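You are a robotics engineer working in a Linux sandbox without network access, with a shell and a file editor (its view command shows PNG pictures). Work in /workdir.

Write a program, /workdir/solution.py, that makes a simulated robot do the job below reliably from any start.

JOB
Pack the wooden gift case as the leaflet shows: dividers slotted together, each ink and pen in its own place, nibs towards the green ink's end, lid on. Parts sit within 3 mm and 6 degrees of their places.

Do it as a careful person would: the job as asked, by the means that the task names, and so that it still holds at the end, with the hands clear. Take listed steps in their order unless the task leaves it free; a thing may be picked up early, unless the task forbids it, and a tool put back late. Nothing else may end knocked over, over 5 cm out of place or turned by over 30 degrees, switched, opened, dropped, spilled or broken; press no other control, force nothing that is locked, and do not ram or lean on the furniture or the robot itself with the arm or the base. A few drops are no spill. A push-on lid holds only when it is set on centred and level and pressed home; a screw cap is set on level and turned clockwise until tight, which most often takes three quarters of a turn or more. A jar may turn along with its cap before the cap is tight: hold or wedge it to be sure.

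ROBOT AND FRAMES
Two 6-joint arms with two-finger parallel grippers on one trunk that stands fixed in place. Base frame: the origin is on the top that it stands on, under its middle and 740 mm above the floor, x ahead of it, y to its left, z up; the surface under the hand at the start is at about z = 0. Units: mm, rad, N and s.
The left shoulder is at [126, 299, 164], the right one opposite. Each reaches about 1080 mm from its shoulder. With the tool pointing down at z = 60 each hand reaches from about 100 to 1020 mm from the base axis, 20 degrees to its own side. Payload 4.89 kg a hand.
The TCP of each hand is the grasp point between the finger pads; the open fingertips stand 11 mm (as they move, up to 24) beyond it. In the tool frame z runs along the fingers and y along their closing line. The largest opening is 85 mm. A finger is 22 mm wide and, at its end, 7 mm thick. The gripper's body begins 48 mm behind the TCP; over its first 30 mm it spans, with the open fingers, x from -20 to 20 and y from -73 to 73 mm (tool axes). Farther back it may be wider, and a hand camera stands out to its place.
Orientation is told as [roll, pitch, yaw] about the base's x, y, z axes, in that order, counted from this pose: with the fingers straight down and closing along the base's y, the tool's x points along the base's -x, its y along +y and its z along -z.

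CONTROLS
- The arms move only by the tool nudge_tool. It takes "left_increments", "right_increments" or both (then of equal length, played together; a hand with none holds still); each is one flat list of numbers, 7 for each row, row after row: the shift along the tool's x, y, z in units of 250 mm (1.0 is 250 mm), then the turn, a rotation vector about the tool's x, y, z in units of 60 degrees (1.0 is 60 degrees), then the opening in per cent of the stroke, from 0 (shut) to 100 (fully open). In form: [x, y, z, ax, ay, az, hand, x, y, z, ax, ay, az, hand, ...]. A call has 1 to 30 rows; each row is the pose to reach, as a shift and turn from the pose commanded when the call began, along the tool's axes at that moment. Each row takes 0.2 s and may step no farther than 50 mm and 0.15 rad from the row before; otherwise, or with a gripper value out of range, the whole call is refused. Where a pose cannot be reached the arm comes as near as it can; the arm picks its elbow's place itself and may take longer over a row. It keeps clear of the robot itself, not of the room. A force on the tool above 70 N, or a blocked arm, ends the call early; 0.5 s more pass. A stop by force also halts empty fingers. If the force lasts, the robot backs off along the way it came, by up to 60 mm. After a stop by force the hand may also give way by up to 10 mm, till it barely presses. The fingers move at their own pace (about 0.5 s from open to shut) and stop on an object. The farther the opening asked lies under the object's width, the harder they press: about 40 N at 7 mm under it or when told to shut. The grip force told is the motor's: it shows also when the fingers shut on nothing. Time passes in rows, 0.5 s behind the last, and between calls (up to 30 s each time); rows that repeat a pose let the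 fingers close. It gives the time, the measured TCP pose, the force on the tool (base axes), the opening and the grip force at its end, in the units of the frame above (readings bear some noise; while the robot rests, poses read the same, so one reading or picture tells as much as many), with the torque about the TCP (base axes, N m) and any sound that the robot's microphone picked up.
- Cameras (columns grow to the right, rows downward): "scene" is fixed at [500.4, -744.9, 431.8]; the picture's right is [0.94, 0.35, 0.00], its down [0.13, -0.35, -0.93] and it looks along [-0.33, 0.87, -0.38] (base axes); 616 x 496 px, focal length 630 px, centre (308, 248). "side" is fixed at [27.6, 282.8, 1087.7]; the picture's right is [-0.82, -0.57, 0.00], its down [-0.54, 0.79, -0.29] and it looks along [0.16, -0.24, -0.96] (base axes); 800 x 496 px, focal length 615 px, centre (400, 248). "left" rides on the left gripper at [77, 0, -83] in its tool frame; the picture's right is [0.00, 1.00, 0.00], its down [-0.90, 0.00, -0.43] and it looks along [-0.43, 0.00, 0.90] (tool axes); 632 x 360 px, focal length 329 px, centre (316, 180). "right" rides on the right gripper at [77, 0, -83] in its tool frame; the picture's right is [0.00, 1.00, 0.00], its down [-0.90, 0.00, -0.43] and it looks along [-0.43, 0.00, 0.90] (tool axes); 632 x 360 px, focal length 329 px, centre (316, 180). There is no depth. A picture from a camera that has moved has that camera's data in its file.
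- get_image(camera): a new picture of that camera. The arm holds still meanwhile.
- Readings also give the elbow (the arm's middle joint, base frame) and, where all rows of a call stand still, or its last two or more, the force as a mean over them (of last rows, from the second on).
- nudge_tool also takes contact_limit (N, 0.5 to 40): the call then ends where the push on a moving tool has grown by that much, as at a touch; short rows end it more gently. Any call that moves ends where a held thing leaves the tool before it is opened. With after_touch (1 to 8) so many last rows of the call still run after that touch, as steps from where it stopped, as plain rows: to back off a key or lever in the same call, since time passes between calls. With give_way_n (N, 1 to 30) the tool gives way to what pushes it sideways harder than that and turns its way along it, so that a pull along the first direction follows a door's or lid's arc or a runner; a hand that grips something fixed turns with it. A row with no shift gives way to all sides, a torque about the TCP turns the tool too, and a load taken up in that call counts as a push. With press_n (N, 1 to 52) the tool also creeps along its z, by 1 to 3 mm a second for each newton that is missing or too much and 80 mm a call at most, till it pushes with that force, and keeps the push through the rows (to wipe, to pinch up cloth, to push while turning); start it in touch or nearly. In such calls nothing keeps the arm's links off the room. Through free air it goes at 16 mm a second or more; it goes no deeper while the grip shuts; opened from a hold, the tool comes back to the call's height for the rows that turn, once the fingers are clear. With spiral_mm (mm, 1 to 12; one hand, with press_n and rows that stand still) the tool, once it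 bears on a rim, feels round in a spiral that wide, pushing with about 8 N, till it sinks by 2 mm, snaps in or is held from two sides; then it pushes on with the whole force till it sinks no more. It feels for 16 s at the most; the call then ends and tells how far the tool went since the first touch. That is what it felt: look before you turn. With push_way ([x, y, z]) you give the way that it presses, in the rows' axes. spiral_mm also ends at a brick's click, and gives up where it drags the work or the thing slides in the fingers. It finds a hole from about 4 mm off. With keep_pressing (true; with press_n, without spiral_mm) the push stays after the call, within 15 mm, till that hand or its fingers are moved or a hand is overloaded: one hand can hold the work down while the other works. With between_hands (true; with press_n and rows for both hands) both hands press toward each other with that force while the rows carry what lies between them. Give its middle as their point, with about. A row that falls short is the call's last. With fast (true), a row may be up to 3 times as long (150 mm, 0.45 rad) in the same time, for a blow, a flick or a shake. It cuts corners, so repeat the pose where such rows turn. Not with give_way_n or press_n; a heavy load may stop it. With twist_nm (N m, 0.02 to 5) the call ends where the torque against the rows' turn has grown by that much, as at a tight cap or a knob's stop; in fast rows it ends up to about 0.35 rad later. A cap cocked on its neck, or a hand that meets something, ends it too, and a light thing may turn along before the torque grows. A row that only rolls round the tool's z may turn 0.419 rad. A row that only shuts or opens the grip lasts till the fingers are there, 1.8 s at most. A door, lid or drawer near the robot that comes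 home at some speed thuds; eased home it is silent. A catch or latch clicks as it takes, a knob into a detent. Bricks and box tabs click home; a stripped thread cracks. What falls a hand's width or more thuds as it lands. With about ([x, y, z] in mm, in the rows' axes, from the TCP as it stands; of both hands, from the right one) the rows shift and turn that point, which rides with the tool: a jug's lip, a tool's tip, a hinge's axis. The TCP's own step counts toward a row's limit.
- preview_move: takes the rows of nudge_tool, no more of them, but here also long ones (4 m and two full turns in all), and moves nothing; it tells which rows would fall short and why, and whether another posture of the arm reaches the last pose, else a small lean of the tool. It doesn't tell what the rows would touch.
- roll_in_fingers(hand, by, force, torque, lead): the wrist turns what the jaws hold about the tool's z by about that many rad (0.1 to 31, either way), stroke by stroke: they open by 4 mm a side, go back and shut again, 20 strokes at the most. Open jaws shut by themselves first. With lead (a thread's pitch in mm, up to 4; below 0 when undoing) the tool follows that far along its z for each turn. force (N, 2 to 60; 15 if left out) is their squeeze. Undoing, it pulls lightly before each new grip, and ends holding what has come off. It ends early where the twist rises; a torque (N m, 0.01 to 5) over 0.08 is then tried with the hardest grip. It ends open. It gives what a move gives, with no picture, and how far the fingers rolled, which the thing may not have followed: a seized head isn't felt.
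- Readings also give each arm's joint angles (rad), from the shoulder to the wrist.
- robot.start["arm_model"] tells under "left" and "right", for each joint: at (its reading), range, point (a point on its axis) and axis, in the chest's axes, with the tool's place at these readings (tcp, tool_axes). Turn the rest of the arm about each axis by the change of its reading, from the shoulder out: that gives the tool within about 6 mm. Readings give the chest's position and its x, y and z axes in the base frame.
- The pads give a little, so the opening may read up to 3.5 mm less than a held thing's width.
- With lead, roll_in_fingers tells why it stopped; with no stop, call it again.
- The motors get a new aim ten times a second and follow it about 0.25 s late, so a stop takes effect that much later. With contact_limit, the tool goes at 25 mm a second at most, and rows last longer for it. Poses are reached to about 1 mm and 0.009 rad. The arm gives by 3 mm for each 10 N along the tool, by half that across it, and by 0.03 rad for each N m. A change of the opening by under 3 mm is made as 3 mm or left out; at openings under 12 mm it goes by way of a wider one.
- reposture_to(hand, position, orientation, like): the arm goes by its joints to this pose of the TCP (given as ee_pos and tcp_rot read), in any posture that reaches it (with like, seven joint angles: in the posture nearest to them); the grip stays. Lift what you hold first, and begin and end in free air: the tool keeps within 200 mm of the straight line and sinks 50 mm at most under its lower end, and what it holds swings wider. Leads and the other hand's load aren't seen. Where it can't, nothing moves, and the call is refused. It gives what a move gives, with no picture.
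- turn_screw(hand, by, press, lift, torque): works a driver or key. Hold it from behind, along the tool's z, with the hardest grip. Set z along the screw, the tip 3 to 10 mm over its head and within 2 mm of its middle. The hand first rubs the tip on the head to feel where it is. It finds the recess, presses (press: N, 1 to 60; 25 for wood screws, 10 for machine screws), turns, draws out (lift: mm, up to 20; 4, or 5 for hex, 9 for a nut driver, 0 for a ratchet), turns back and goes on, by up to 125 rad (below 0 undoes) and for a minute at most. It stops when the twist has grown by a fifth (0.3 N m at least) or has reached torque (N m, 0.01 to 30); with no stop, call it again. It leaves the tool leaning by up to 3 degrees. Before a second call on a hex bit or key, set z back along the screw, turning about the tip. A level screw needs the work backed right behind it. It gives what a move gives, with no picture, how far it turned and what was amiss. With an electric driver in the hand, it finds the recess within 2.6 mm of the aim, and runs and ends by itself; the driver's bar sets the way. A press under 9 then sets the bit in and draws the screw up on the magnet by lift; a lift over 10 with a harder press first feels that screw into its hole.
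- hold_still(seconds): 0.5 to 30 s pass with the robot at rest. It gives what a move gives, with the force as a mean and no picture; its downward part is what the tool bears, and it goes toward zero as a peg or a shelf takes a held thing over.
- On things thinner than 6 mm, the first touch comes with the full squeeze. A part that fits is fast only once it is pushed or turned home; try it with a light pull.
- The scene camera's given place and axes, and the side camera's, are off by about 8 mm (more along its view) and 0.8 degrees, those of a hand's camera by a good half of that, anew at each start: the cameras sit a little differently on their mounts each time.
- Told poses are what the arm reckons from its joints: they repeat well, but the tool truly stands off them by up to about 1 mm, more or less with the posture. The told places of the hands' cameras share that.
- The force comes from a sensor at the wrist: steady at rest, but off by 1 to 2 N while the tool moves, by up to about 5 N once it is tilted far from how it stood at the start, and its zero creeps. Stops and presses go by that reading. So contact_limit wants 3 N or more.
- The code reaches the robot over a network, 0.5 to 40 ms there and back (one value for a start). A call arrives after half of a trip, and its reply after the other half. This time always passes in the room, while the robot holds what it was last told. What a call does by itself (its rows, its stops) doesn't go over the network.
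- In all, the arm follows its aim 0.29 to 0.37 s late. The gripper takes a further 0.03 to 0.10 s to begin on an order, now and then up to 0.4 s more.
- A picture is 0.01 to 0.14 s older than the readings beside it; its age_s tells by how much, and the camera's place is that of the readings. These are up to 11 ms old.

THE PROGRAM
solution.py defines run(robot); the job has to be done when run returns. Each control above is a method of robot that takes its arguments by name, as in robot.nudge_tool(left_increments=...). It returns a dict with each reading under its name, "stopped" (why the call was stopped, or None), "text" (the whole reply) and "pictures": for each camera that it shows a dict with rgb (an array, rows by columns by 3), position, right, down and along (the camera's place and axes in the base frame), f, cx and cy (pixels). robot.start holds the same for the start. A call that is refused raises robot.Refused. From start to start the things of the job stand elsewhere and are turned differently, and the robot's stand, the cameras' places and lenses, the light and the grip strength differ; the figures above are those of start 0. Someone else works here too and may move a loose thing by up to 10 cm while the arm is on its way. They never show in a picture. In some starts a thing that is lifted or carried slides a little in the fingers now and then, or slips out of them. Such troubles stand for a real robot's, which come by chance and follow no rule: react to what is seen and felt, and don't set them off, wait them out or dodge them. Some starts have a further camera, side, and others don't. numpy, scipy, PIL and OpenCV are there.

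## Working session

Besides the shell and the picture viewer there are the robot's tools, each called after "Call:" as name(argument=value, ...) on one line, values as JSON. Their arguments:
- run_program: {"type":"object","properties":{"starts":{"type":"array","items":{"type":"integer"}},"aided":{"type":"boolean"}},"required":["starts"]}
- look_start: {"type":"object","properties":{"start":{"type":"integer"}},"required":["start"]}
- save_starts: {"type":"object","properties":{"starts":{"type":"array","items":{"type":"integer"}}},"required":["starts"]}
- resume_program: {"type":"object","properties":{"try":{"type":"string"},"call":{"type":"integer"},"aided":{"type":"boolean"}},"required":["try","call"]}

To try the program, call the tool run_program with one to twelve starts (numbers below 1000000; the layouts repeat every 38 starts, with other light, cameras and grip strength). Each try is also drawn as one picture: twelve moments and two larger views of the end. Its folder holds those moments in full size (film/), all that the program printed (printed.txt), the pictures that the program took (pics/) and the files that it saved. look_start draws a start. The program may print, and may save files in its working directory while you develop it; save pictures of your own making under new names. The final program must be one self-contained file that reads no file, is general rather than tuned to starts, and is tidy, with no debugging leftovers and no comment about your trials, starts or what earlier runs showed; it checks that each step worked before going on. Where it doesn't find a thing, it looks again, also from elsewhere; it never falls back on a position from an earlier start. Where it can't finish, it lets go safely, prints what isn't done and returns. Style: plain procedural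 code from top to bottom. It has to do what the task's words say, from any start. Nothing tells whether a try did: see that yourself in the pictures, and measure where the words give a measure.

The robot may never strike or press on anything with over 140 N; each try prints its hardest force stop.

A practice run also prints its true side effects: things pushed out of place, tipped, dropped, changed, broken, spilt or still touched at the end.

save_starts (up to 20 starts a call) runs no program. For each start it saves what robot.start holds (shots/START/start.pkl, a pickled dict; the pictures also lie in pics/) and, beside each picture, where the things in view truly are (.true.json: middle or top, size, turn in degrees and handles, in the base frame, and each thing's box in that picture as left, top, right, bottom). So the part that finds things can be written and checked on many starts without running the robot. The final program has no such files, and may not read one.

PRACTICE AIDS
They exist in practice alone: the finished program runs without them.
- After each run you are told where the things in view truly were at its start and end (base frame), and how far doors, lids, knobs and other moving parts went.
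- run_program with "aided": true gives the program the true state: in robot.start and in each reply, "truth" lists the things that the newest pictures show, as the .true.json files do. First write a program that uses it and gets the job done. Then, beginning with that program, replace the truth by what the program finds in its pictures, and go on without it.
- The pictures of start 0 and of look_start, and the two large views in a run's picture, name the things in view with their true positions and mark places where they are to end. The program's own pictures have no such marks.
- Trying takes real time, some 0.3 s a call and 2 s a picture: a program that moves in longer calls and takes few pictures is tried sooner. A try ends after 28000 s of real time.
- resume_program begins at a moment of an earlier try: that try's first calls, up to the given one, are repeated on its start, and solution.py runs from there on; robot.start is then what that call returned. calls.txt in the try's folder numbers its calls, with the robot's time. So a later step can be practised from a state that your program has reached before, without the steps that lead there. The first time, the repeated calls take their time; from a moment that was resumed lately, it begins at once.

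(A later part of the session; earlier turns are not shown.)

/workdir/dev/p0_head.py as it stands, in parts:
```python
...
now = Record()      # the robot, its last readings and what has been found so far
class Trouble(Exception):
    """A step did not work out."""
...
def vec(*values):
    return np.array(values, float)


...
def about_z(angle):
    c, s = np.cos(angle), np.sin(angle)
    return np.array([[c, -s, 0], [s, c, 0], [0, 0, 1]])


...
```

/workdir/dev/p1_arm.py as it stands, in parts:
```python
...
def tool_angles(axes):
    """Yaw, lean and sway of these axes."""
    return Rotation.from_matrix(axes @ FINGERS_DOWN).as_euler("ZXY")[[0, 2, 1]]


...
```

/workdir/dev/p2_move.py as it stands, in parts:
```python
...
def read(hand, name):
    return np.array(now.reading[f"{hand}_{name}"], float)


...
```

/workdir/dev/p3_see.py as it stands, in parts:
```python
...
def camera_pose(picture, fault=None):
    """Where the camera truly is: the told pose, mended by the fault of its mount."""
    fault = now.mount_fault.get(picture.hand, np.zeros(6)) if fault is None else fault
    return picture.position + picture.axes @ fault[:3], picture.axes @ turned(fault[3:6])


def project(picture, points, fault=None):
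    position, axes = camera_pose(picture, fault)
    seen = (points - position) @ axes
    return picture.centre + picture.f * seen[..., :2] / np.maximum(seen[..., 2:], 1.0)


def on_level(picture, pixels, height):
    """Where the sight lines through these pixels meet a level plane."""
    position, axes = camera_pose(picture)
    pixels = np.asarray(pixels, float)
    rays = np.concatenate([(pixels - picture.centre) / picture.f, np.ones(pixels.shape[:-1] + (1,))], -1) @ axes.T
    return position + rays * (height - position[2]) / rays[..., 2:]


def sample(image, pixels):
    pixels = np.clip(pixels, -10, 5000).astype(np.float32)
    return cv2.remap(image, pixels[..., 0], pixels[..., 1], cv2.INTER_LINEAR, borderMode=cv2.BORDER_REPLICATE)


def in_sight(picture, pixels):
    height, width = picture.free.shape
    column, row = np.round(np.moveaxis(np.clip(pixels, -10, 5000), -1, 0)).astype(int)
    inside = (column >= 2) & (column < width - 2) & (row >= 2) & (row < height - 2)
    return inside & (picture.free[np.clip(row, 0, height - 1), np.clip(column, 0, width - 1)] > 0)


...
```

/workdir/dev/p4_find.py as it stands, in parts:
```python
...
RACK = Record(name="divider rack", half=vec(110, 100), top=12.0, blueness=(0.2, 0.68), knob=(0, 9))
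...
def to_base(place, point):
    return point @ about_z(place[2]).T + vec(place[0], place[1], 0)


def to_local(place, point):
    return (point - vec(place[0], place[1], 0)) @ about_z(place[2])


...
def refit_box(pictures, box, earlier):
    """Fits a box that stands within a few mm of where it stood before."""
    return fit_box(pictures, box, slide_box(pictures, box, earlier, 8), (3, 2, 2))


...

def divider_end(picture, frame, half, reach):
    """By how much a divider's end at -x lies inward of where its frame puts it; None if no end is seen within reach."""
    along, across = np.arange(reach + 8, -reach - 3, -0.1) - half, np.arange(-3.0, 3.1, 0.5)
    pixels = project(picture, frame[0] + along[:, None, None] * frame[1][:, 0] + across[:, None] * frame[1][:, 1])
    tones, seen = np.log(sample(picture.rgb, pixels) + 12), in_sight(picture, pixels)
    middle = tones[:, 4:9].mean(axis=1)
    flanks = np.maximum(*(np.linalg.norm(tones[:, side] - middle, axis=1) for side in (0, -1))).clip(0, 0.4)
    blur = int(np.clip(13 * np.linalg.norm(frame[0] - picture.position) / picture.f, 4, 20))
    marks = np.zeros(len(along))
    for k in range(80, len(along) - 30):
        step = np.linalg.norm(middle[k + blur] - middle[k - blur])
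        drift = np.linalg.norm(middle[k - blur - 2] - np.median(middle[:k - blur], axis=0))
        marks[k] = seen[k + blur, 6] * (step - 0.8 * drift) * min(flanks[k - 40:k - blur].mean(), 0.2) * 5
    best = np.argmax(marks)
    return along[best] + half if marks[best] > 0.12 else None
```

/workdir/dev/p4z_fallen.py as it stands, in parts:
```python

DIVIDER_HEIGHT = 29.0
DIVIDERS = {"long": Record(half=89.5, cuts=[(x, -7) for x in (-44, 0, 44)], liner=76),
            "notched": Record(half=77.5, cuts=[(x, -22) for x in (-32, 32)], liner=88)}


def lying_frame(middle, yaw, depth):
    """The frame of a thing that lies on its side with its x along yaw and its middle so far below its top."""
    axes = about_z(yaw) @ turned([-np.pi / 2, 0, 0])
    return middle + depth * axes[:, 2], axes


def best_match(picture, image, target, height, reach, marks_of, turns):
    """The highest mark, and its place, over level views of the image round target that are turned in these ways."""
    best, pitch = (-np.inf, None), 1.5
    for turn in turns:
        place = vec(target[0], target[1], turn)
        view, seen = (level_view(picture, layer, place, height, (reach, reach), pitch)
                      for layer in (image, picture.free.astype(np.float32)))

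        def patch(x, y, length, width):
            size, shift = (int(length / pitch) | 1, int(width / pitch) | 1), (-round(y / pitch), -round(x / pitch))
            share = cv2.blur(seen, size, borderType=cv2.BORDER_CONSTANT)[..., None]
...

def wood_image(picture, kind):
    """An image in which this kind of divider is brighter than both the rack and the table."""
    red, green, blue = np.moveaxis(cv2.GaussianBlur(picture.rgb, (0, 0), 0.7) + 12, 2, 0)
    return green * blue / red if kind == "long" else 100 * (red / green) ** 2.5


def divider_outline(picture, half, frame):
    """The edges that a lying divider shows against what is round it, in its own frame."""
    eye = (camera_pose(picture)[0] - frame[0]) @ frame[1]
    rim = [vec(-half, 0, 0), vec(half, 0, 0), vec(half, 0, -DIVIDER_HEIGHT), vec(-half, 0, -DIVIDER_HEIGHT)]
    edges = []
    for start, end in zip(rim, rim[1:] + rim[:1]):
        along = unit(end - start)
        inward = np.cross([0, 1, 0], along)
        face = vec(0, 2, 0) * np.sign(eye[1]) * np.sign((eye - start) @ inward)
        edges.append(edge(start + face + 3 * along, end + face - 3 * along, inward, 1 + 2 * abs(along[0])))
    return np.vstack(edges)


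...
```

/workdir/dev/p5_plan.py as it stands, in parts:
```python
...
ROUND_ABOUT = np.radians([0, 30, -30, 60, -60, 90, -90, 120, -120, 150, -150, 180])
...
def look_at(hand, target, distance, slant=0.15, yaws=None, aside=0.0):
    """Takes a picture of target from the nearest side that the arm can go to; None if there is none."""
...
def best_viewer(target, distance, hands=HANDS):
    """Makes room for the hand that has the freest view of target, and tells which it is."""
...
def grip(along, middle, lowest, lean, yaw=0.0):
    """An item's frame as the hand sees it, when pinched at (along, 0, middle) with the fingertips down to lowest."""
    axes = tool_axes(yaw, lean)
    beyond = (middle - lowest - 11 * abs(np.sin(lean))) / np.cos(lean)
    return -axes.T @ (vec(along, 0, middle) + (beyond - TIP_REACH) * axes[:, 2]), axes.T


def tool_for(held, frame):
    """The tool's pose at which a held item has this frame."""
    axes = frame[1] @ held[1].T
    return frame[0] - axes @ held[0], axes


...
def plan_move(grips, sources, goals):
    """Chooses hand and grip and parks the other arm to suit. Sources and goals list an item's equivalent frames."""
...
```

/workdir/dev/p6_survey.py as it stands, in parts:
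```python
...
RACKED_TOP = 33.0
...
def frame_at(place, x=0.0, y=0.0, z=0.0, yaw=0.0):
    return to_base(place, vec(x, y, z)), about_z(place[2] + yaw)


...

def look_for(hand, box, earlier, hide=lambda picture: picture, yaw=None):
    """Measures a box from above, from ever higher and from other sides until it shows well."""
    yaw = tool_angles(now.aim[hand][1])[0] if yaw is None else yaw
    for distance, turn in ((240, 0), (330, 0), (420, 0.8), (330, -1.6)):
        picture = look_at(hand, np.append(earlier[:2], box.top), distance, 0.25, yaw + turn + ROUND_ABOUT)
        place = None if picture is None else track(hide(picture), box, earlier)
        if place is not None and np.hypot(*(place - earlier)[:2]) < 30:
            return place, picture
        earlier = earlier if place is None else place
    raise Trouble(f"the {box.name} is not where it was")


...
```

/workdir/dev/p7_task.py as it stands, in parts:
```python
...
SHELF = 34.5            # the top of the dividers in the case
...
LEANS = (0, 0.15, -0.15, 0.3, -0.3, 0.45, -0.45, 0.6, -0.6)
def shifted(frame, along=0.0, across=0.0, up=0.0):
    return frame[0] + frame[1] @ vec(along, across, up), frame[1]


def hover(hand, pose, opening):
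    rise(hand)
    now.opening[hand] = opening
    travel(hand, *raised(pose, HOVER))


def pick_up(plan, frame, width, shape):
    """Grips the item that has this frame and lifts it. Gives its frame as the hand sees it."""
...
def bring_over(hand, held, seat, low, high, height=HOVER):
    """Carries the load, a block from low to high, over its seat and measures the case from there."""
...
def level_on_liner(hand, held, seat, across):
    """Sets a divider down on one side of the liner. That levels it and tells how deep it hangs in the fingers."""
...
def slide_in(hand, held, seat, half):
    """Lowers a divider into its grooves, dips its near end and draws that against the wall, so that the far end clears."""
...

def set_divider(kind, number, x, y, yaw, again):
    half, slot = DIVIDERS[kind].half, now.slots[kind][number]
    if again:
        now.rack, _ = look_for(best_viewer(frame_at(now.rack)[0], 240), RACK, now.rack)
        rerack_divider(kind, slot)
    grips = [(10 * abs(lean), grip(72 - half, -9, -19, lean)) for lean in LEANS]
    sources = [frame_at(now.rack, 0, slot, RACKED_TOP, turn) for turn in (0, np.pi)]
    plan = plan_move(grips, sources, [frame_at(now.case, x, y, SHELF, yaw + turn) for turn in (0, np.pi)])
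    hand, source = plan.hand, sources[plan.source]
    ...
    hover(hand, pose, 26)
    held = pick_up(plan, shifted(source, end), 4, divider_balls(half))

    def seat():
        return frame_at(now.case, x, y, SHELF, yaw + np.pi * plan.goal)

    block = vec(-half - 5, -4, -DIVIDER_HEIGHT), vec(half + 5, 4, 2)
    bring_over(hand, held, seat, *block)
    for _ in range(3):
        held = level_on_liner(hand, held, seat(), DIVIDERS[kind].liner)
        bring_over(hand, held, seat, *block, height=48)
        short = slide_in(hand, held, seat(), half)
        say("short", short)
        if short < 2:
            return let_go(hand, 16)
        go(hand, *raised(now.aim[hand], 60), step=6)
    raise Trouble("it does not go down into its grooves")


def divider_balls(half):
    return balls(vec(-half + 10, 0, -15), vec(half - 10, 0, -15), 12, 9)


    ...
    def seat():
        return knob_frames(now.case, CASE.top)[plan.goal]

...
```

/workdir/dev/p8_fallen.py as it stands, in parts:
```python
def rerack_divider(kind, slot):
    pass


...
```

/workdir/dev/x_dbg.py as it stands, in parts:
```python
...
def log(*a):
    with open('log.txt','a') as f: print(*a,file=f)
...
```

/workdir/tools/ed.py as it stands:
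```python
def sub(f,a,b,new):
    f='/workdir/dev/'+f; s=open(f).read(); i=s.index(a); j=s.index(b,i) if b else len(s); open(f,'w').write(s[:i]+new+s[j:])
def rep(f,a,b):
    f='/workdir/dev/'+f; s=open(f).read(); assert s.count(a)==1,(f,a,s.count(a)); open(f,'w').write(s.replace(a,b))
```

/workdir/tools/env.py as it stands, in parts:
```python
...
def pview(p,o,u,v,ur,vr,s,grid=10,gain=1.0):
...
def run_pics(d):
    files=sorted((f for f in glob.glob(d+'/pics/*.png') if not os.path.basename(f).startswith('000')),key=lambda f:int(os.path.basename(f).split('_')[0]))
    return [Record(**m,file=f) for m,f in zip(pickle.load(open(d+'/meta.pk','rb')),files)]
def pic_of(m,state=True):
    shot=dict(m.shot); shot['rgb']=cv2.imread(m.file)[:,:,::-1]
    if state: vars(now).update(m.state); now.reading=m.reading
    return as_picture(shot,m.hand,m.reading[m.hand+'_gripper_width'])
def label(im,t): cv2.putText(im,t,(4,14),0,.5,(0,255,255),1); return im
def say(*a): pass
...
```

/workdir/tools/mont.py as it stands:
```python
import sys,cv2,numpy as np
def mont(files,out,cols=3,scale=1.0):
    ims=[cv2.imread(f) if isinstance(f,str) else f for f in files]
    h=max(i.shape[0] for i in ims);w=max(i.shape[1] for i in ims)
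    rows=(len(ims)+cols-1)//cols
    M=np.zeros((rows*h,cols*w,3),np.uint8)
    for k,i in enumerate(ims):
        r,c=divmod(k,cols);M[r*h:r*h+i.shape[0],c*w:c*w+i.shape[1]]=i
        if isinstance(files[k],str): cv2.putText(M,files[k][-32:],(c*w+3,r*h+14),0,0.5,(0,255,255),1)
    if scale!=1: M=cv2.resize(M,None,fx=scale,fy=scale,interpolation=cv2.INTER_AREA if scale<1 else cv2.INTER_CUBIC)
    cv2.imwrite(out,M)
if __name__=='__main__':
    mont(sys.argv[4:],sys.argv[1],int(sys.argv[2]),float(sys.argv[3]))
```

View /workdir/view/a.png

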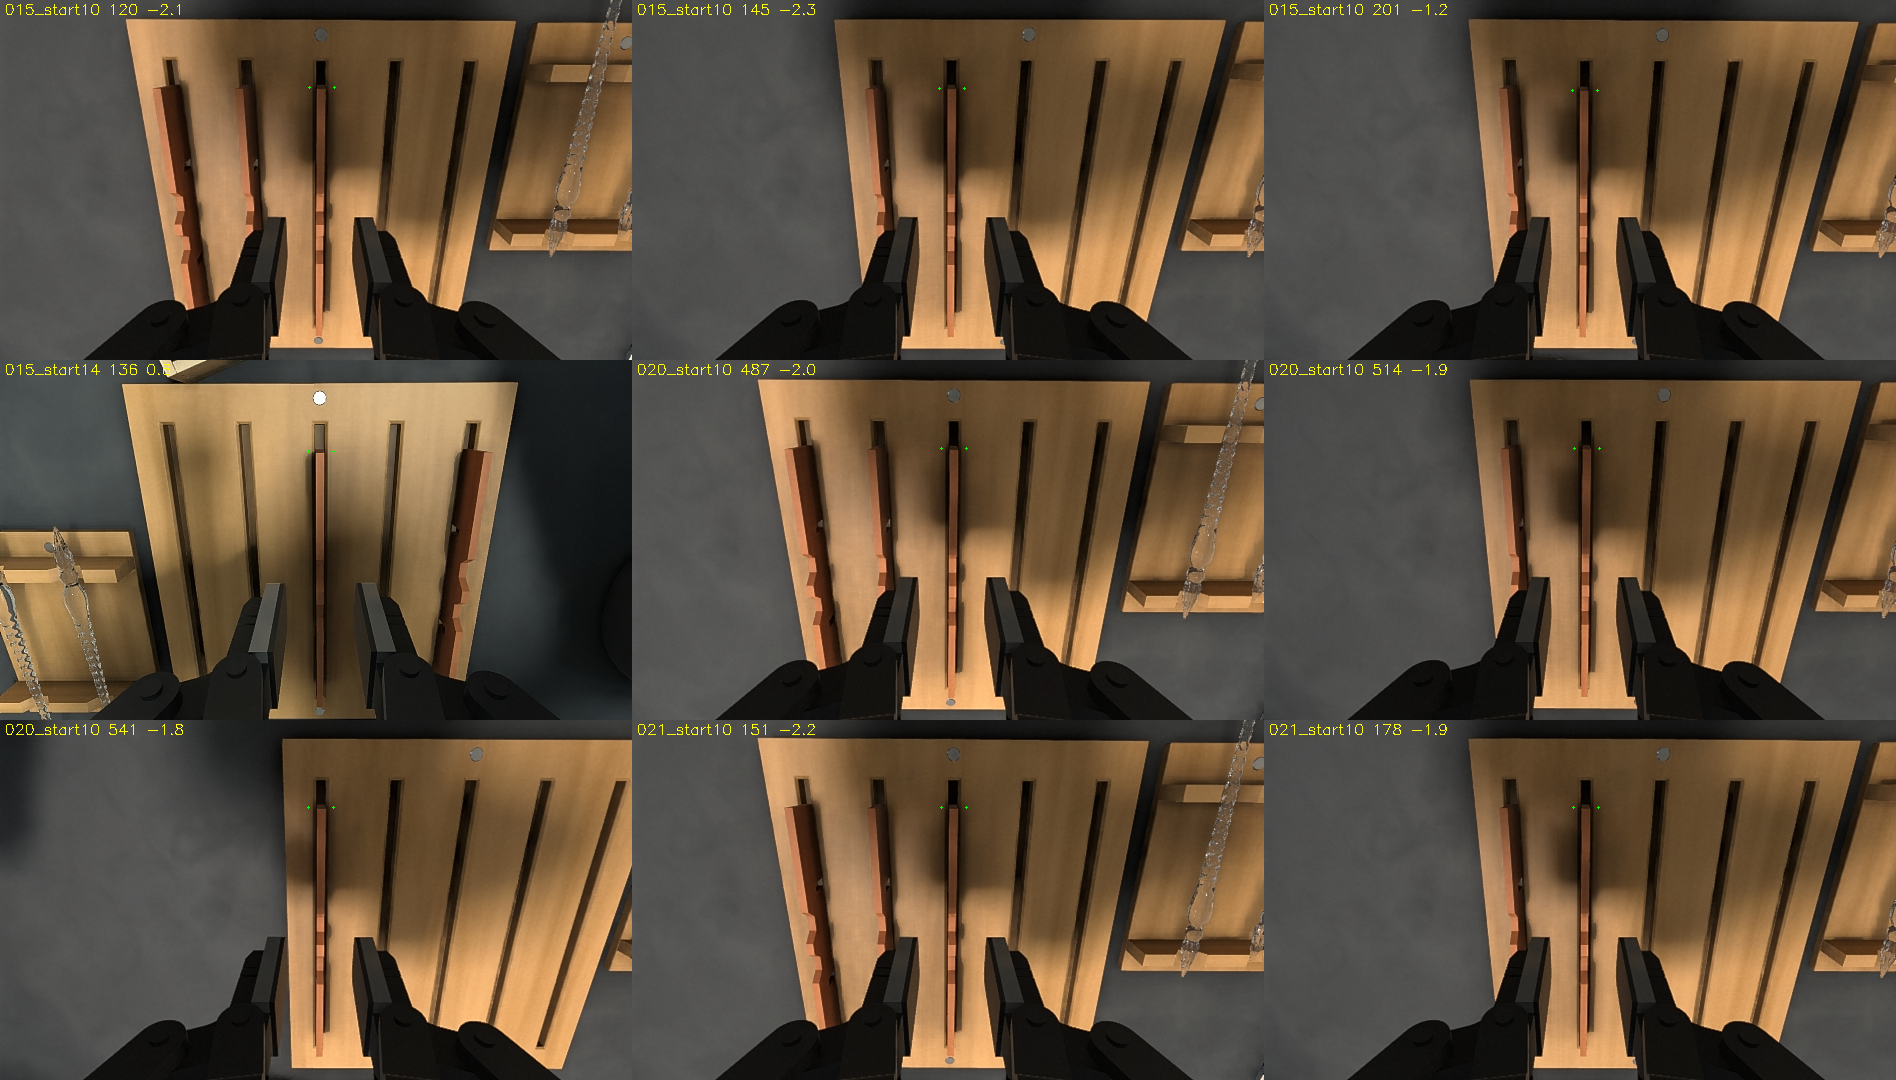

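```bash
cd /workdir && cat > /tmp/e.py <<'E'
exec(open('/workdir/tools/ed.py').read())
sub('p4_find.py','def divider_end',None,'''def divider_shift(picture, frame, half):
    """How far an upright divider stands along its length from this frame; None unless both of its ends show."""
    shifts = np.arange(-15, 15.1, 0.1)
    aside = (camera_pose(picture)[0] - frame[0]) @ frame[1][:, 1]
    end = np.array([[0, y, 0] for y in (-1, 0, 1)] + [[0, 2 * np.sign(aside), z] for z in (-8, -14) if abs(aside) > 40])
    marks = 1
    for side in (-1, 1):
        points = [end + (shifts + side * (half + way))[:, None, None] * vec(1, 0, 0) for way in (-0.9, 0.9)]
        inner, outer = (project(picture, frame[0] + some @ frame[1].T) for some in points)
        steps = np.linalg.norm(np.log((sample(picture.rgb, inner) + 12) / (sample(picture.rgb, outer) + 12)), axis=2)
        marks = marks * np.sqrt((steps * in_sight(picture, outer)).mean(axis=1))
    say("ends", marks.max()); now.mk = marks.max()
    return shifts[marks > 0.8 * marks.max()].mean() if marks.max() > 0.2 else None
''')
E
python3 /tmp/e.py; cat > /tmp/t.py <<'E'
exec(open('/workdir/tools/env.py').read())
G,B=[],[]
for d in sorted(glob.glob('runs/01[5-9]_*')+glob.glob('runs/02*')):
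    if not os.path.exists(d+'/meta.pk'): continue
    for m in run_pics(d):
        if 'inks' not in m.state or len(m.state['mount_fault'])<2 or m.state['load'][m.hand] is not None: continue
        p=pic_of(m); c=on_level(p,p.centre,12); dist=np.linalg.norm(c-p.position)
        if np.hypot(*(c-now.rack)[:2])>95 or not 225<dist<345: continue
        f=refit_box([p],RACK,now.rack)
        if f.share<0.7: continue
        for slot in (-80,-40,0,40,80):
            kind='long' if slot<0 else 'notched'; fr=frame_at(f.place,0,slot,RACKED_TOP)
            if abs(to_local(f.place,p.position)[0])>130: continue
            t=[(np.array(k['centre'])-fr[0])@fr[1] for k in m.truth if kind in k['name'] and k['tilt']<4]; t=[x for x in t if abs(x[1])<4 and abs(x[2]+14)<3]
            e=divider_shift(p,fr,DIVIDERS[kind].half)
            vis=in_sight(p,project(p,np.array([fr[0]+s*fr[1][:,0]*(DIVIDERS[kind].half+2) for s in (-1,1)]))).all()
            if not vis: continue
            if t: G.append((now.mk,np.nan if e is None else e-t[0][0],e or 0,slot,d[5:],m.n))
            else: B.append((now.mk,slot,d[5:],m.n,m.tag))
g=np.array([x[:4] for x in G]); print(len(G),len(B))
for k,s in (('long',g[:,3]<0),('notched',g[:,3]>=0)): print(k,'mark',np.percentile(g[s,0],[0,2,10,50]).round(2),'err',np.nanpercentile(g[s,1],[0,5,50,95,100]).round(2),'val',np.percentile(g[s,2],[5,50,95]).round(2))
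for x in sorted(G)[:6]: print(np.round(x[:3],2),x[3:])
for x in sorted(B)[::-1][:8]: print(round(x[0],2),x[1:])
E
python3 /tmp/t.py
```

```text
288 96
long mark [0.3  0.36 0.43 0.58] err [-8.79 -1.01  0.1   1.55  3.4 ] val [-0.8 -0.   0.3]
notched mark [0.12 0.2  0.26 0.75] err [-11.41  -3.51  -0.22   1.4  218.26] val [-3.81 -0.    1.  ]
[0.12  nan 0.  ] (0, '021_start24', 92)
[0.17  nan 0.  ] (0, '018_start16', 93)
[0.18  nan 0.  ] (0, '021_start28', 94)
[0.2 nan 0. ] (0, '015_start12', 62)
[ 0.2  -5.37 -6.  ] (40, '017_start3', 241)
[ 0.22 -3.14 -2.77] (0, '015_start10', 62)
1.35 (-40, '021_start20', 233, 'set_divider')
1.34 (-40, '021_start20', 226, 'set_divider')
1.33 (-40, '021_start20', 240, 'set_divider')
1.3 (-40, '021_start20', 219, 'set_divider')
1.14 (-80, '018_start6', 159, "dropped set_divider ('long', -80)")
1.11 (0, '018_start11', 256, "dropped set_divider ('notched', 80)")
1.1 (0, '018_start6', 207, "dropped set_divider ('notched', 0)")
0.95 (-80, '017_start3', 208, "dropped set_divider ('notched', 0)")
```

```bash
cd /workdir && cat > /tmp/t.py <<'E'
exec(open('/workdir/tools/env.py').read())
ims=[]
for d,n,slot in (('021_start24',92,0),('018_start16',93,0),('015_start12',62,0),('015_start10',62,0),('015_start10',62,40),('015_start10',62,-40),('017_start3',241,40),('021_start20',233,-40),('018_start11',256,0),('018_start6',207,0)):
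    m=[m for m in run_pics('runs/'+d) if m.n==n][0]; p=pic_of(m); f=refit_box([p],RACK,now.rack); fr=frame_at(f.place,0,slot,RACKED_TOP)
    ims.append(label(pview(p,fr[0],fr[1][:,0],fr[1][:,1],(-112,112),(-11,11),6,0),f'{d} {slot} eye {((p.position-fr[0])@fr[1]).round()}'))
cv2.imwrite('view/a.png',np.vstack(ims))
E
python3 /tmp/t.py
```

```text
(no output)
```

View /workdir/view/a.png

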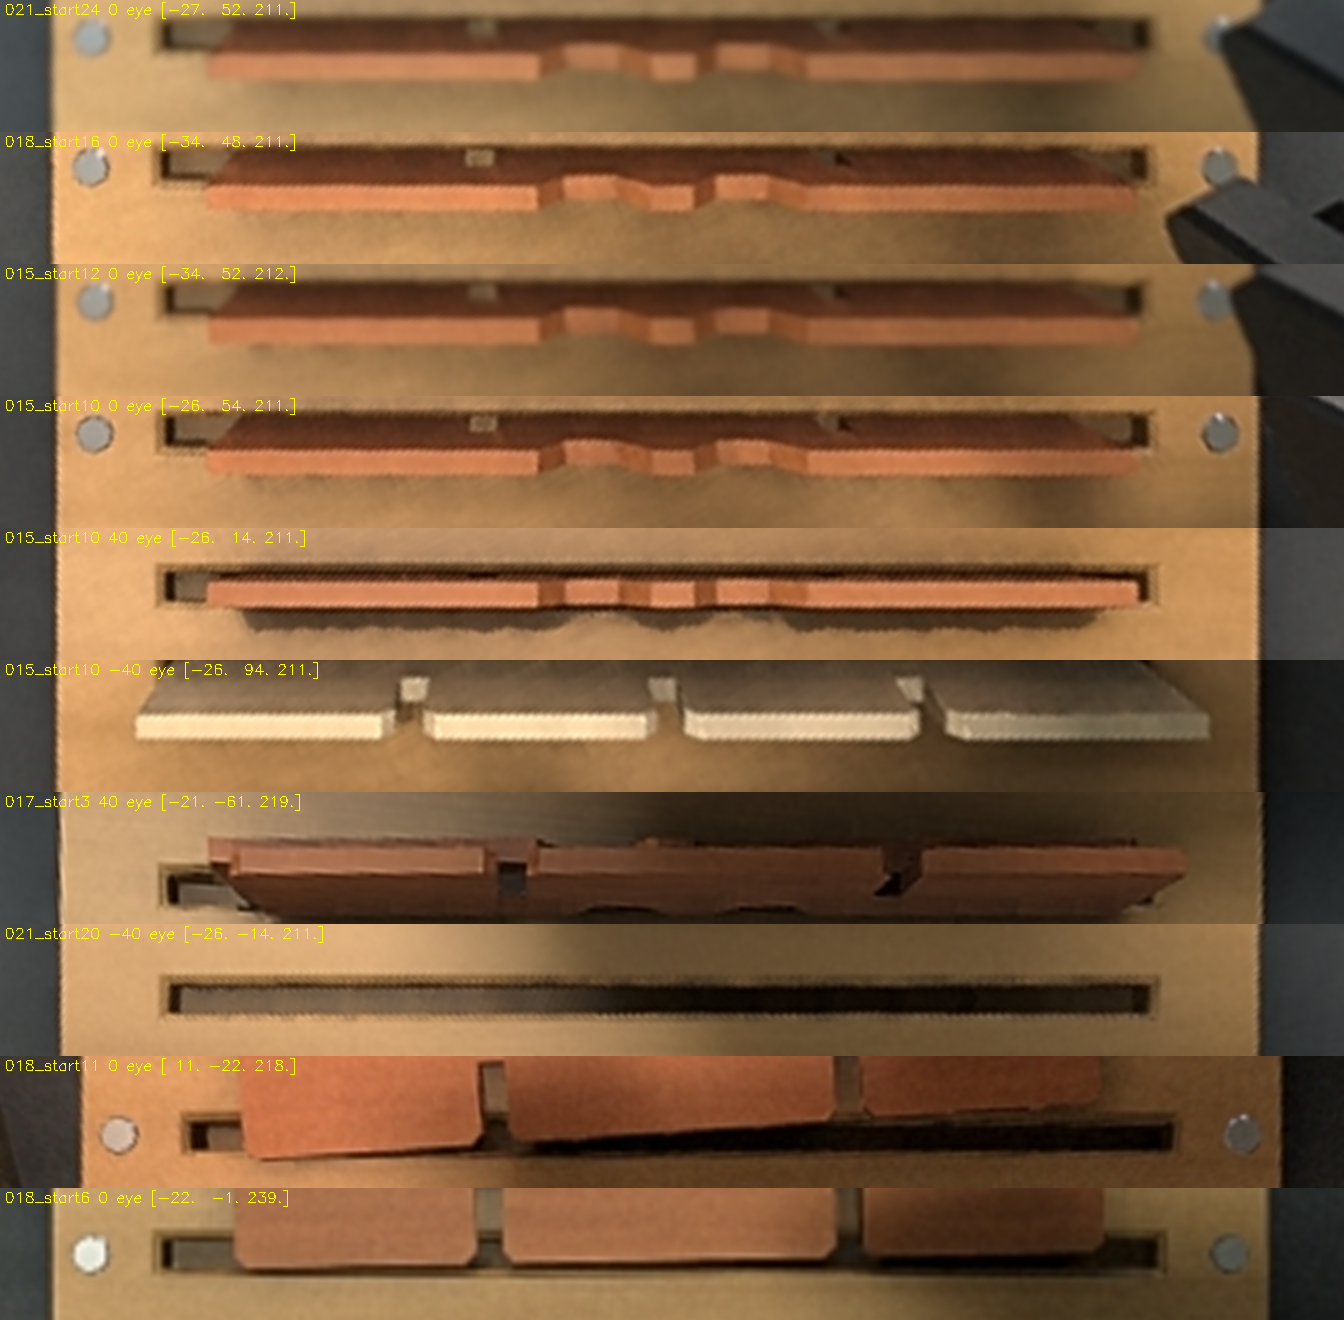

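```bash
cd /workdir && cat > /tmp/e.py <<'E'
exec(open('/workdir/tools/ed.py').read())
sub('p4z_fallen.py','def wood_image','def divider_outline','')
sub('p4z_fallen.py','DIVIDER_HEIGHT =','def lying_frame','')
sub('p4_find.py','def divider_shift',None,'''DIVIDER_HEIGHT = 29.0
DIVIDERS = {"long": Record(half=89.5, cuts=[(x, -7) for x in (-44, 0, 44)], liner=76),
            "notched": Record(half=77.5, cuts=[(x, -22) for x in (-32, 32)], liner=88)}


def wood_image(picture, kind):
    """An image in which this kind of divider is brighter than both the rack and the table."""
    red, green, blue = np.moveaxis(cv2.GaussianBlur(picture.rgb, (0, 0), 0.7) + 12, 2, 0)
    return green * blue / red if kind == "long" else 100 * (red / green) ** 2.5


def divider_shift(picture, kind, frame):
    """How far an upright divider stands along its length from this frame; None unless both of its ends show."""
    shifts, image, marks = np.arange(-15, 15.1, 0.1), np.log(wood_image(picture, kind)), 1
    for side in (-1, 1):
        ends = (shifts + side * DIVIDERS[kind].half)[:, None, None] * frame[1][:, 0] + vec(-1, 0, 1)[:, None] * frame[1][:, 1]
        inner, outer = (project(picture, frame[0] + ends + side * way * frame[1][:, 0]) for way in (-1.2, 1.2))
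        marks = marks * np.sqrt(((sample(image, inner) - sample(image, outer)) * in_sight(picture, outer)).mean(axis=1).clip(0, None))
    say("ends", marks.max()); now.mk = marks.max()
    return shifts[marks > 0.8 * marks.max()].mean() if marks.max() > 0.2 else None
''')
E
python3 /tmp/e.py; cat > /tmp/t.py <<'E'
exec(open('/workdir/tools/env.py').read())
G,B=[],[]
for d in sorted(glob.glob('runs/01[5-9]_*')+glob.glob('runs/02*')):
    if not os.path.exists(d+'/meta.pk'): continue
    for m in run_pics(d):
        if 'inks' not in m.state or len(m.state['mount_fault'])<2 or m.state['load'][m.hand] is not None: continue
        p=pic_of(m); c=on_level(p,p.centre,12); dist=np.linalg.norm(c-p.position)
        if np.hypot(*(c-now.rack)[:2])>95 or not 225<dist<345: continue
        f=refit_box([p],RACK,now.rack)
        if f.share<0.7: continue
        for slot in (-80,-40,0,40,80):
            kind='long' if slot<0 else 'notched'; fr=frame_at(f.place,0,slot,RACKED_TOP)
            if abs(to_local(f.place,p.position)[0])>80: continue
            t=[(np.array(k['centre'])-fr[0])@fr[1] for k in m.truth if kind in k['name'] and k['tilt']<4]; t=[x for x in t if abs(x[1])<4 and abs(x[2]+14)<3 and abs(x[0])<20]
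            e=divider_shift(p,kind,fr)
            vis=in_sight(p,project(p,np.array([fr[0]+s*fr[1][:,0]*(DIVIDERS[kind].half+2) for s in (-1,1)]))).all()
            if not vis: continue
            if t: G.append((now.mk,np.nan if e is None else e-t[0][0],e or 0,slot,d[5:],m.n))
            else: B.append((now.mk,slot,d[5:],m.n,m.tag))
g=np.array([x[:4] for x in G]); print(len(G),len(B))
for k,s in (('long',g[:,3]<0),('notched',g[:,3]>=0)): print(k,'mark',np.percentile(g[s,0],[0,2,10,50]).round(2),'err',np.nanpercentile(g[s,1],[0,5,50,95,100]).round(2),'val',np.percentile(g[s,2],[5,50,95]).round(2))
for x in sorted(G)[:5]: print(np.round(x[:3],2),x[3:])
for x in [x for x in G if abs(x[1])>1.7]: print('E',np.round(x[:3],2),x[3:])
for x in sorted(B)[::-1][:8]: print(round(x[0],2),x[1:])
E
python3 /tmp/t.py
```

```text
286 98
long mark [0.17 0.34 0.42 0.62] err [-1.3  -0.79  0.13  1.52  1.64] val [-0.65 -0.    0.2 ]
notched mark [0.03 0.12 0.17 0.25] err [-2.12 -1.45  0.29  1.77  2.57] val [-0.53  0.    1.35]
[0.03  nan 0.  ] (80, '018_start16', 205)
[0.07  nan 0.  ] (40, '017_start3', 241)
[0.1 nan 0. ] (40, '018_start16', 205)
[0.12  nan 0.  ] (40, '018_start6', 207)
[0.12  nan 0.  ] (0, '018_start6', 183)
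E [0.21 1.7  1.8 ] (40, '015_start1', 61)
E [0.21 2.06 1.35] (40, '015_start14', 62)
E [0.23 1.87 1.35] (80, '015_start2', 61)
E [0.23 1.96 1.2 ] (40, '017_start3', 93)
E [0.21 2.34 1.65] (0, '017_start3', 164)
E [ 0.24 -2.12 -1.9 ] (40, '018_start11', 156)
E [ 0.24 -1.9  -1.85] (80, '018_start11', 180)
E [0.21 2.57 1.45] (40, '018_start15', 92)
E [ 0.33  1.81 -0.7 ] (0, '018_start15', 205)
E [ 0.22 -1.99 -1.05] (80, '018_start16', 190)
E [ 0.22 -2.04 -1.65] (0, '018_start17', 218)
E [0.27 1.93 1.45] (80, '021_start2', 92)
0.6 (-40, '021_start20', 233, 'set_divider')
0.59 (-40, '021_start20', 240, 'set_divider')
0.56 (-80, '017_start3', 208, "dropped set_divider ('notched', 0)")
0.55 (-40, '021_start20', 219, 'set_divider')
0.54 (-40, '021_start20', 226, 'set_divider')
0.46 (-80, '018_start6', 159, "dropped set_divider ('long', -80)")
0.41 (-80, '018_start11', 156, "dropped set_divider ('long', -80)")
0.41 (-40, '021_start6', 221, 'set_divider')
```

```bash
cd /workdir && cat > /tmp/e.py <<'E'
exec(open('/workdir/tools/ed.py').read())
sub('p4_find.py','def divider_shift',None,'''def divider_shift(picture, kind, frame):
    """How far a divider stands along its slot from this frame; None unless its top and both of its ends show."""
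    half, image = DIVIDERS[kind].half, np.log(wood_image(picture, kind)) + np.log(picture.grey + 12) * (kind == "notched")

    def tones(along, across):
        pixels = project(picture, frame[0] + along[:, None, None] * frame[1][:, 0] + across[:, None] * frame[1][:, 1])
        return np.where(in_sight(picture, pixels), sample(image, pixels), np.nan).mean(axis=1)

    shifts, top = np.arange(half - 92.5, 92.6 - half, 0.1), vec(-1, 0, 1)
    steps = [tones(shifts + side * (half - 1), top) - tones(shifts + side * (half + 1), top) for side in (-1, 1)]
    marks = np.sqrt(np.nan_to_num(steps).clip(0, None).prod(axis=0))
    along = np.linspace(-60, 60, 30)
    standing_out = np.median(np.nan_to_num(tones(along, top) - tones(along, vec(-14, 14))))
    say("ends", marks.max(), standing_out); now.mk = marks.max(); now.so = standing_out
    return shifts[marks > 0.8 * marks.max()].mean() if marks.max() > 0.12 and standing_out > 0.15 else None
''')
E
python3 /tmp/e.py; cat > /tmp/t.py <<'E'
exec(open('/workdir/tools/env.py').read())
G,B=[],[]
for d in sorted(glob.glob('runs/01[5-9]_*')+glob.glob('runs/02*')):
    if not os.path.exists(d+'/meta.pk'): continue
    for m in run_pics(d):
        if 'inks' not in m.state or len(m.state['mount_fault'])<2 or m.state['load'][m.hand] is not None: continue
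        p=pic_of(m); c=on_level(p,p.centre,12); dist=np.linalg.norm(c-p.position)
        if np.hypot(*(c-now.rack)[:2])>95 or not 225<dist<345: continue
        f=refit_box([p],RACK,now.rack)
        if f.share<0.7: continue
        for slot in (-80,-40,0,40,80):
            kind='long' if slot<0 else 'notched'; fr=frame_at(f.place,0,slot,RACKED_TOP); eye=(p.position-fr[0])@fr[1]
            if abs(eye[0])>80 or abs(eye[1])>80: continue
            t=[(np.array(k['centre'])-fr[0])@fr[1] for k in m.truth if kind in k['name'] and k['tilt']<4]; t=[x for x in t if abs(x[1])<4 and abs(x[2]+14)<3 and abs(x[0])<20]
            e=divider_shift(p,kind,fr)
            vis=in_sight(p,project(p,np.array([fr[0]+s*fr[1][:,0]*(DIVIDERS[kind].half+2) for s in (-1,1)]))).all()
            if not vis: continue
            if t: G.append((now.mk,np.nan if e is None else e-t[0][0],e or 0,slot,now.so,abs(eye[1]),'drop' in m.tag,d[5:],m.n))
            else: B.append((now.so,now.mk,slot,d[5:],m.n,m.tag))
g=np.array([x[:7] for x in G]); print(len(G),len(B))
for k,s in (('long',g[:,3]<0),('notched in plane',(g[:,3]>=0)&(g[:,5]<20)),('notched aside',(g[:,3]>=0)&(g[:,5]>=20))):
    s=s&(g[:,6]==0); print(k,s.sum(),'mark',np.percentile(g[s,0],[0,2,10,50]).round(2),'so',np.percentile(g[s,4],[0,2,10,50]).round(2),'val',np.percentile(g[s,2],[0,5,50,95,100]).round(2))
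for x in [x for x in G if not abs(x[1])<2]: print('E',np.round(x[:6],2),x[6:])
for x in sorted(B)[::-1][:8]: print(np.round(x[:2],2),x[2:])
E
python3 /tmp/t.py
```

```text
180 66
long 8 mark [0.31 0.31 0.32 0.49] so [0.71 0.72 0.75 0.84] val [-1.55 -1.11 -0.12  0.13  0.15]
notched in plane 30 mark [0.51 0.51 0.53 0.59] so [0.16 0.17 0.22 0.39] val [-0.25 -0.23 -0.    0.53  0.55]
notched aside 50 mark [0.18 0.19 0.23 0.33] so [0.33 0.33 0.34 0.42] val [-0.4  -0.28 -0.05  0.23  0.7 ]
E [ 0.18   nan  0.   40.    0.13 45.2 ] (True, '017_start3', 238)
E [4.000e-02       nan 0.000e+00 4.000e+01 7.000e-01 6.117e+01] (True, '017_start3', 241)
E [ 0.79   nan  0.   40.    0.   20.37] (True, '018_start11', 156)
E [ 0.75   nan  0.   80.    0.   20.17] (True, '018_start11', 180)
E [  0.12  -2.    -1.9  -40.     0.89  79.25] (True, '018_start11', 225)
E [  0.      nan   0.   -40.     0.14  24.83] (True, '018_start11', 232)
E [  0.63    nan   0.   -40.     0.    17.85] (True, '018_start11', 256)
E [ 0.     nan  0.   80.    1.06 79.57] (True, '018_start15', 205)
E [ 0.52   nan  0.   80.    0.08 38.78] (True, '018_start15', 230)
E [ 0.18   nan  0.   80.    0.09 63.99] (True, '018_start15', 233)
E [ 0.83   nan  0.   40.    0.   19.37] (True, '018_start16', 165)
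E [ 0.8    nan  0.   80.    0.   18.88] (True, '018_start16', 190)
E [ 0.84   nan  0.   40.    0.   19.43] (True, '018_start17', 166)
E [ 0.9    nan  0.   40.    0.   18.89] (True, '018_start6', 166)
E [ 0.86   nan  0.   80.    0.   19.42] (True, '018_start6', 190)
E [ 0.17   nan  0.   40.    0.11 61.19] (True, '018_start6', 214)
[0.77 0.  ] (-80, '018_start11', 177, "dropped set_divider ('long', -40)")
[0.59 0.02] (-80, '018_start11', 153, "dropped set_divider ('long', -80)")
[0.55 0.03] (-80, '018_start11', 208, "dropped set_divider ('notched', 0)")
[0.41 0.14] (40, '017_start3', 212, "dropped set_divider ('notched', 0)")
[0.33 0.37] (40, '017_start3', 205, "dropped set_divider ('notched', 0)")
[0.3  0.07] (-40, '018_start16', 205, "dropped set_divider ('notched', 0)")
[0.3  0.04] (-40, '018_start16', 236, "dropped set_divider ('notched', 40)")
[0.27 0.  ] (-40, '018_start16', 230, "dropped set_divider ('notched', 40)")
```

```bash
cd /workdir && cat > /tmp/e.py <<'E'
exec(open('/workdir/tools/ed.py').read())
rep('p4_find.py','marks.max() > 0.12 and standing_out > 0.15','marks.max() > 0.15 and standing_out > -0.15')
rep('p6_survey.py','''def look_for(hand, box, earlier, hide=lambda picture: picture, yaw=None):
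    """Measures a box from above, from ever higher and from other sides until it shows well."""''','''def look_for(hand, box, earlier, hide=lambda picture: picture, yaw=None, spot=0.0, slant=0.25):
    """Measures a box from above a spot on its y axis, from ever higher and from other sides until it shows well."""''')
rep('p6_survey.py','look_at(hand, np.append(earlier[:2], box.top), distance, 0.25, yaw + turn + ROUND_ABOUT)','look_at(hand, to_base(earlier, vec(0, spot, box.top)), distance, slant, yaw + turn + ROUND_ABOUT)')
sub('p7_task.py','def set_divider','    def seat():','''def racked_divider(kind, slot):
    """The frame of the divider that stands in this slot of the rack, or None."""
    hand = best_viewer(frame_at(now.rack, 0, slot)[0], 240)
    now.opening[hand] = 85
    now.rack, picture = look_for(hand, RACK, now.rack, spot=slot, slant=0.08)
    shift = divider_shift(picture, kind, frame_at(now.rack, 0, slot, RACKED_TOP))
    say("end", shift)
    return None if shift is None else frame_at(now.rack, shift, slot, RACKED_TOP)


def set_divider(kind, number, x, y, yaw, again):
    half, slot = DIVIDERS[kind].half, now.slots[kind][number]
    source = racked_divider(kind, slot)
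    if source is None and again:
        rerack_divider(kind, slot)
        source = racked_divider(kind, slot)
    if source is None:
        raise Trouble("it does not stand in its slot of the rack")
    sources = [source, (source[0], source[1] @ about_z(np.pi))]
    plan = plan_move([(10 * abs(lean), grip(72 - half, -9, -19, lean)) for lean in LEANS], sources,
                     [frame_at(now.case, x, y, SHELF, yaw + turn) for turn in (0, np.pi)])
    hand, source = plan.hand, sources[plan.source]
    say(kind, slot, hand, plan.heading, plan.cost, tool_angles(tool_for(plan.held, source)[1])[1])
    hover(hand, tool_for(plan.held, source), 26)
    held = pick_up(plan, source, 4, divider_balls(half))

''')
rep('p7_task.py','''    for _ in range(3):
        held = level_on_liner(hand, held, seat(), DIVIDERS[kind].liner)
        bring_over(hand, held, seat, *block, height=48)
        short = slide_in(hand, held, seat(), half)
''','''    for allowance in (0, -2, 2):        # the divider may have slid along the fingers
        held = level_on_liner(hand, held, seat(), DIVIDERS[kind].liner)
        bring_over(hand, held, seat, *block, height=48)
        short = slide_in(hand, held, shifted(seat(), allowance), half)
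''')
E
python3 /tmp/e.py; sed -i 's/^for x in sorted(B).*/for x in B:\n    if x[0]>-0.15 and x[1]>0.15: print(np.round(x[:2],2),x[2:])/' /tmp/t.py; python3 /tmp/t.py
```

```text
180 66
long 8 mark [0.31 0.31 0.32 0.49] so [0.71 0.72 0.75 0.84] val [-1.55 -1.11 -0.12  0.13  0.15]
notched in plane 30 mark [0.51 0.51 0.53 0.59] so [0.16 0.17 0.22 0.39] val [-0.25 -0.23 -0.    0.53  0.55]
notched aside 50 mark [0.18 0.19 0.23 0.33] so [0.33 0.33 0.34 0.42] val [-0.4  -0.28 -0.05  0.23  0.7 ]
E [4.000e-02       nan 0.000e+00 4.000e+01 7.000e-01 6.117e+01] (True, '017_start3', 241)
E [  0.12    nan   0.   -40.     0.89  79.25] (True, '018_start11', 225)
E [  0.      nan   0.   -40.     0.14  24.83] (True, '018_start11', 232)
E [ 0.     nan  0.   80.    1.06 79.57] (True, '018_start15', 205)
[0.33 0.37] (40, '017_start3', 205, "dropped set_divider ('notched', 0)")
[0.01 0.31] (0, '018_start11', 201, "dropped set_divider ('notched', 0)")
[-0.08  0.34] (0, '018_start6', 207, "dropped set_divider ('notched', 0)")
```

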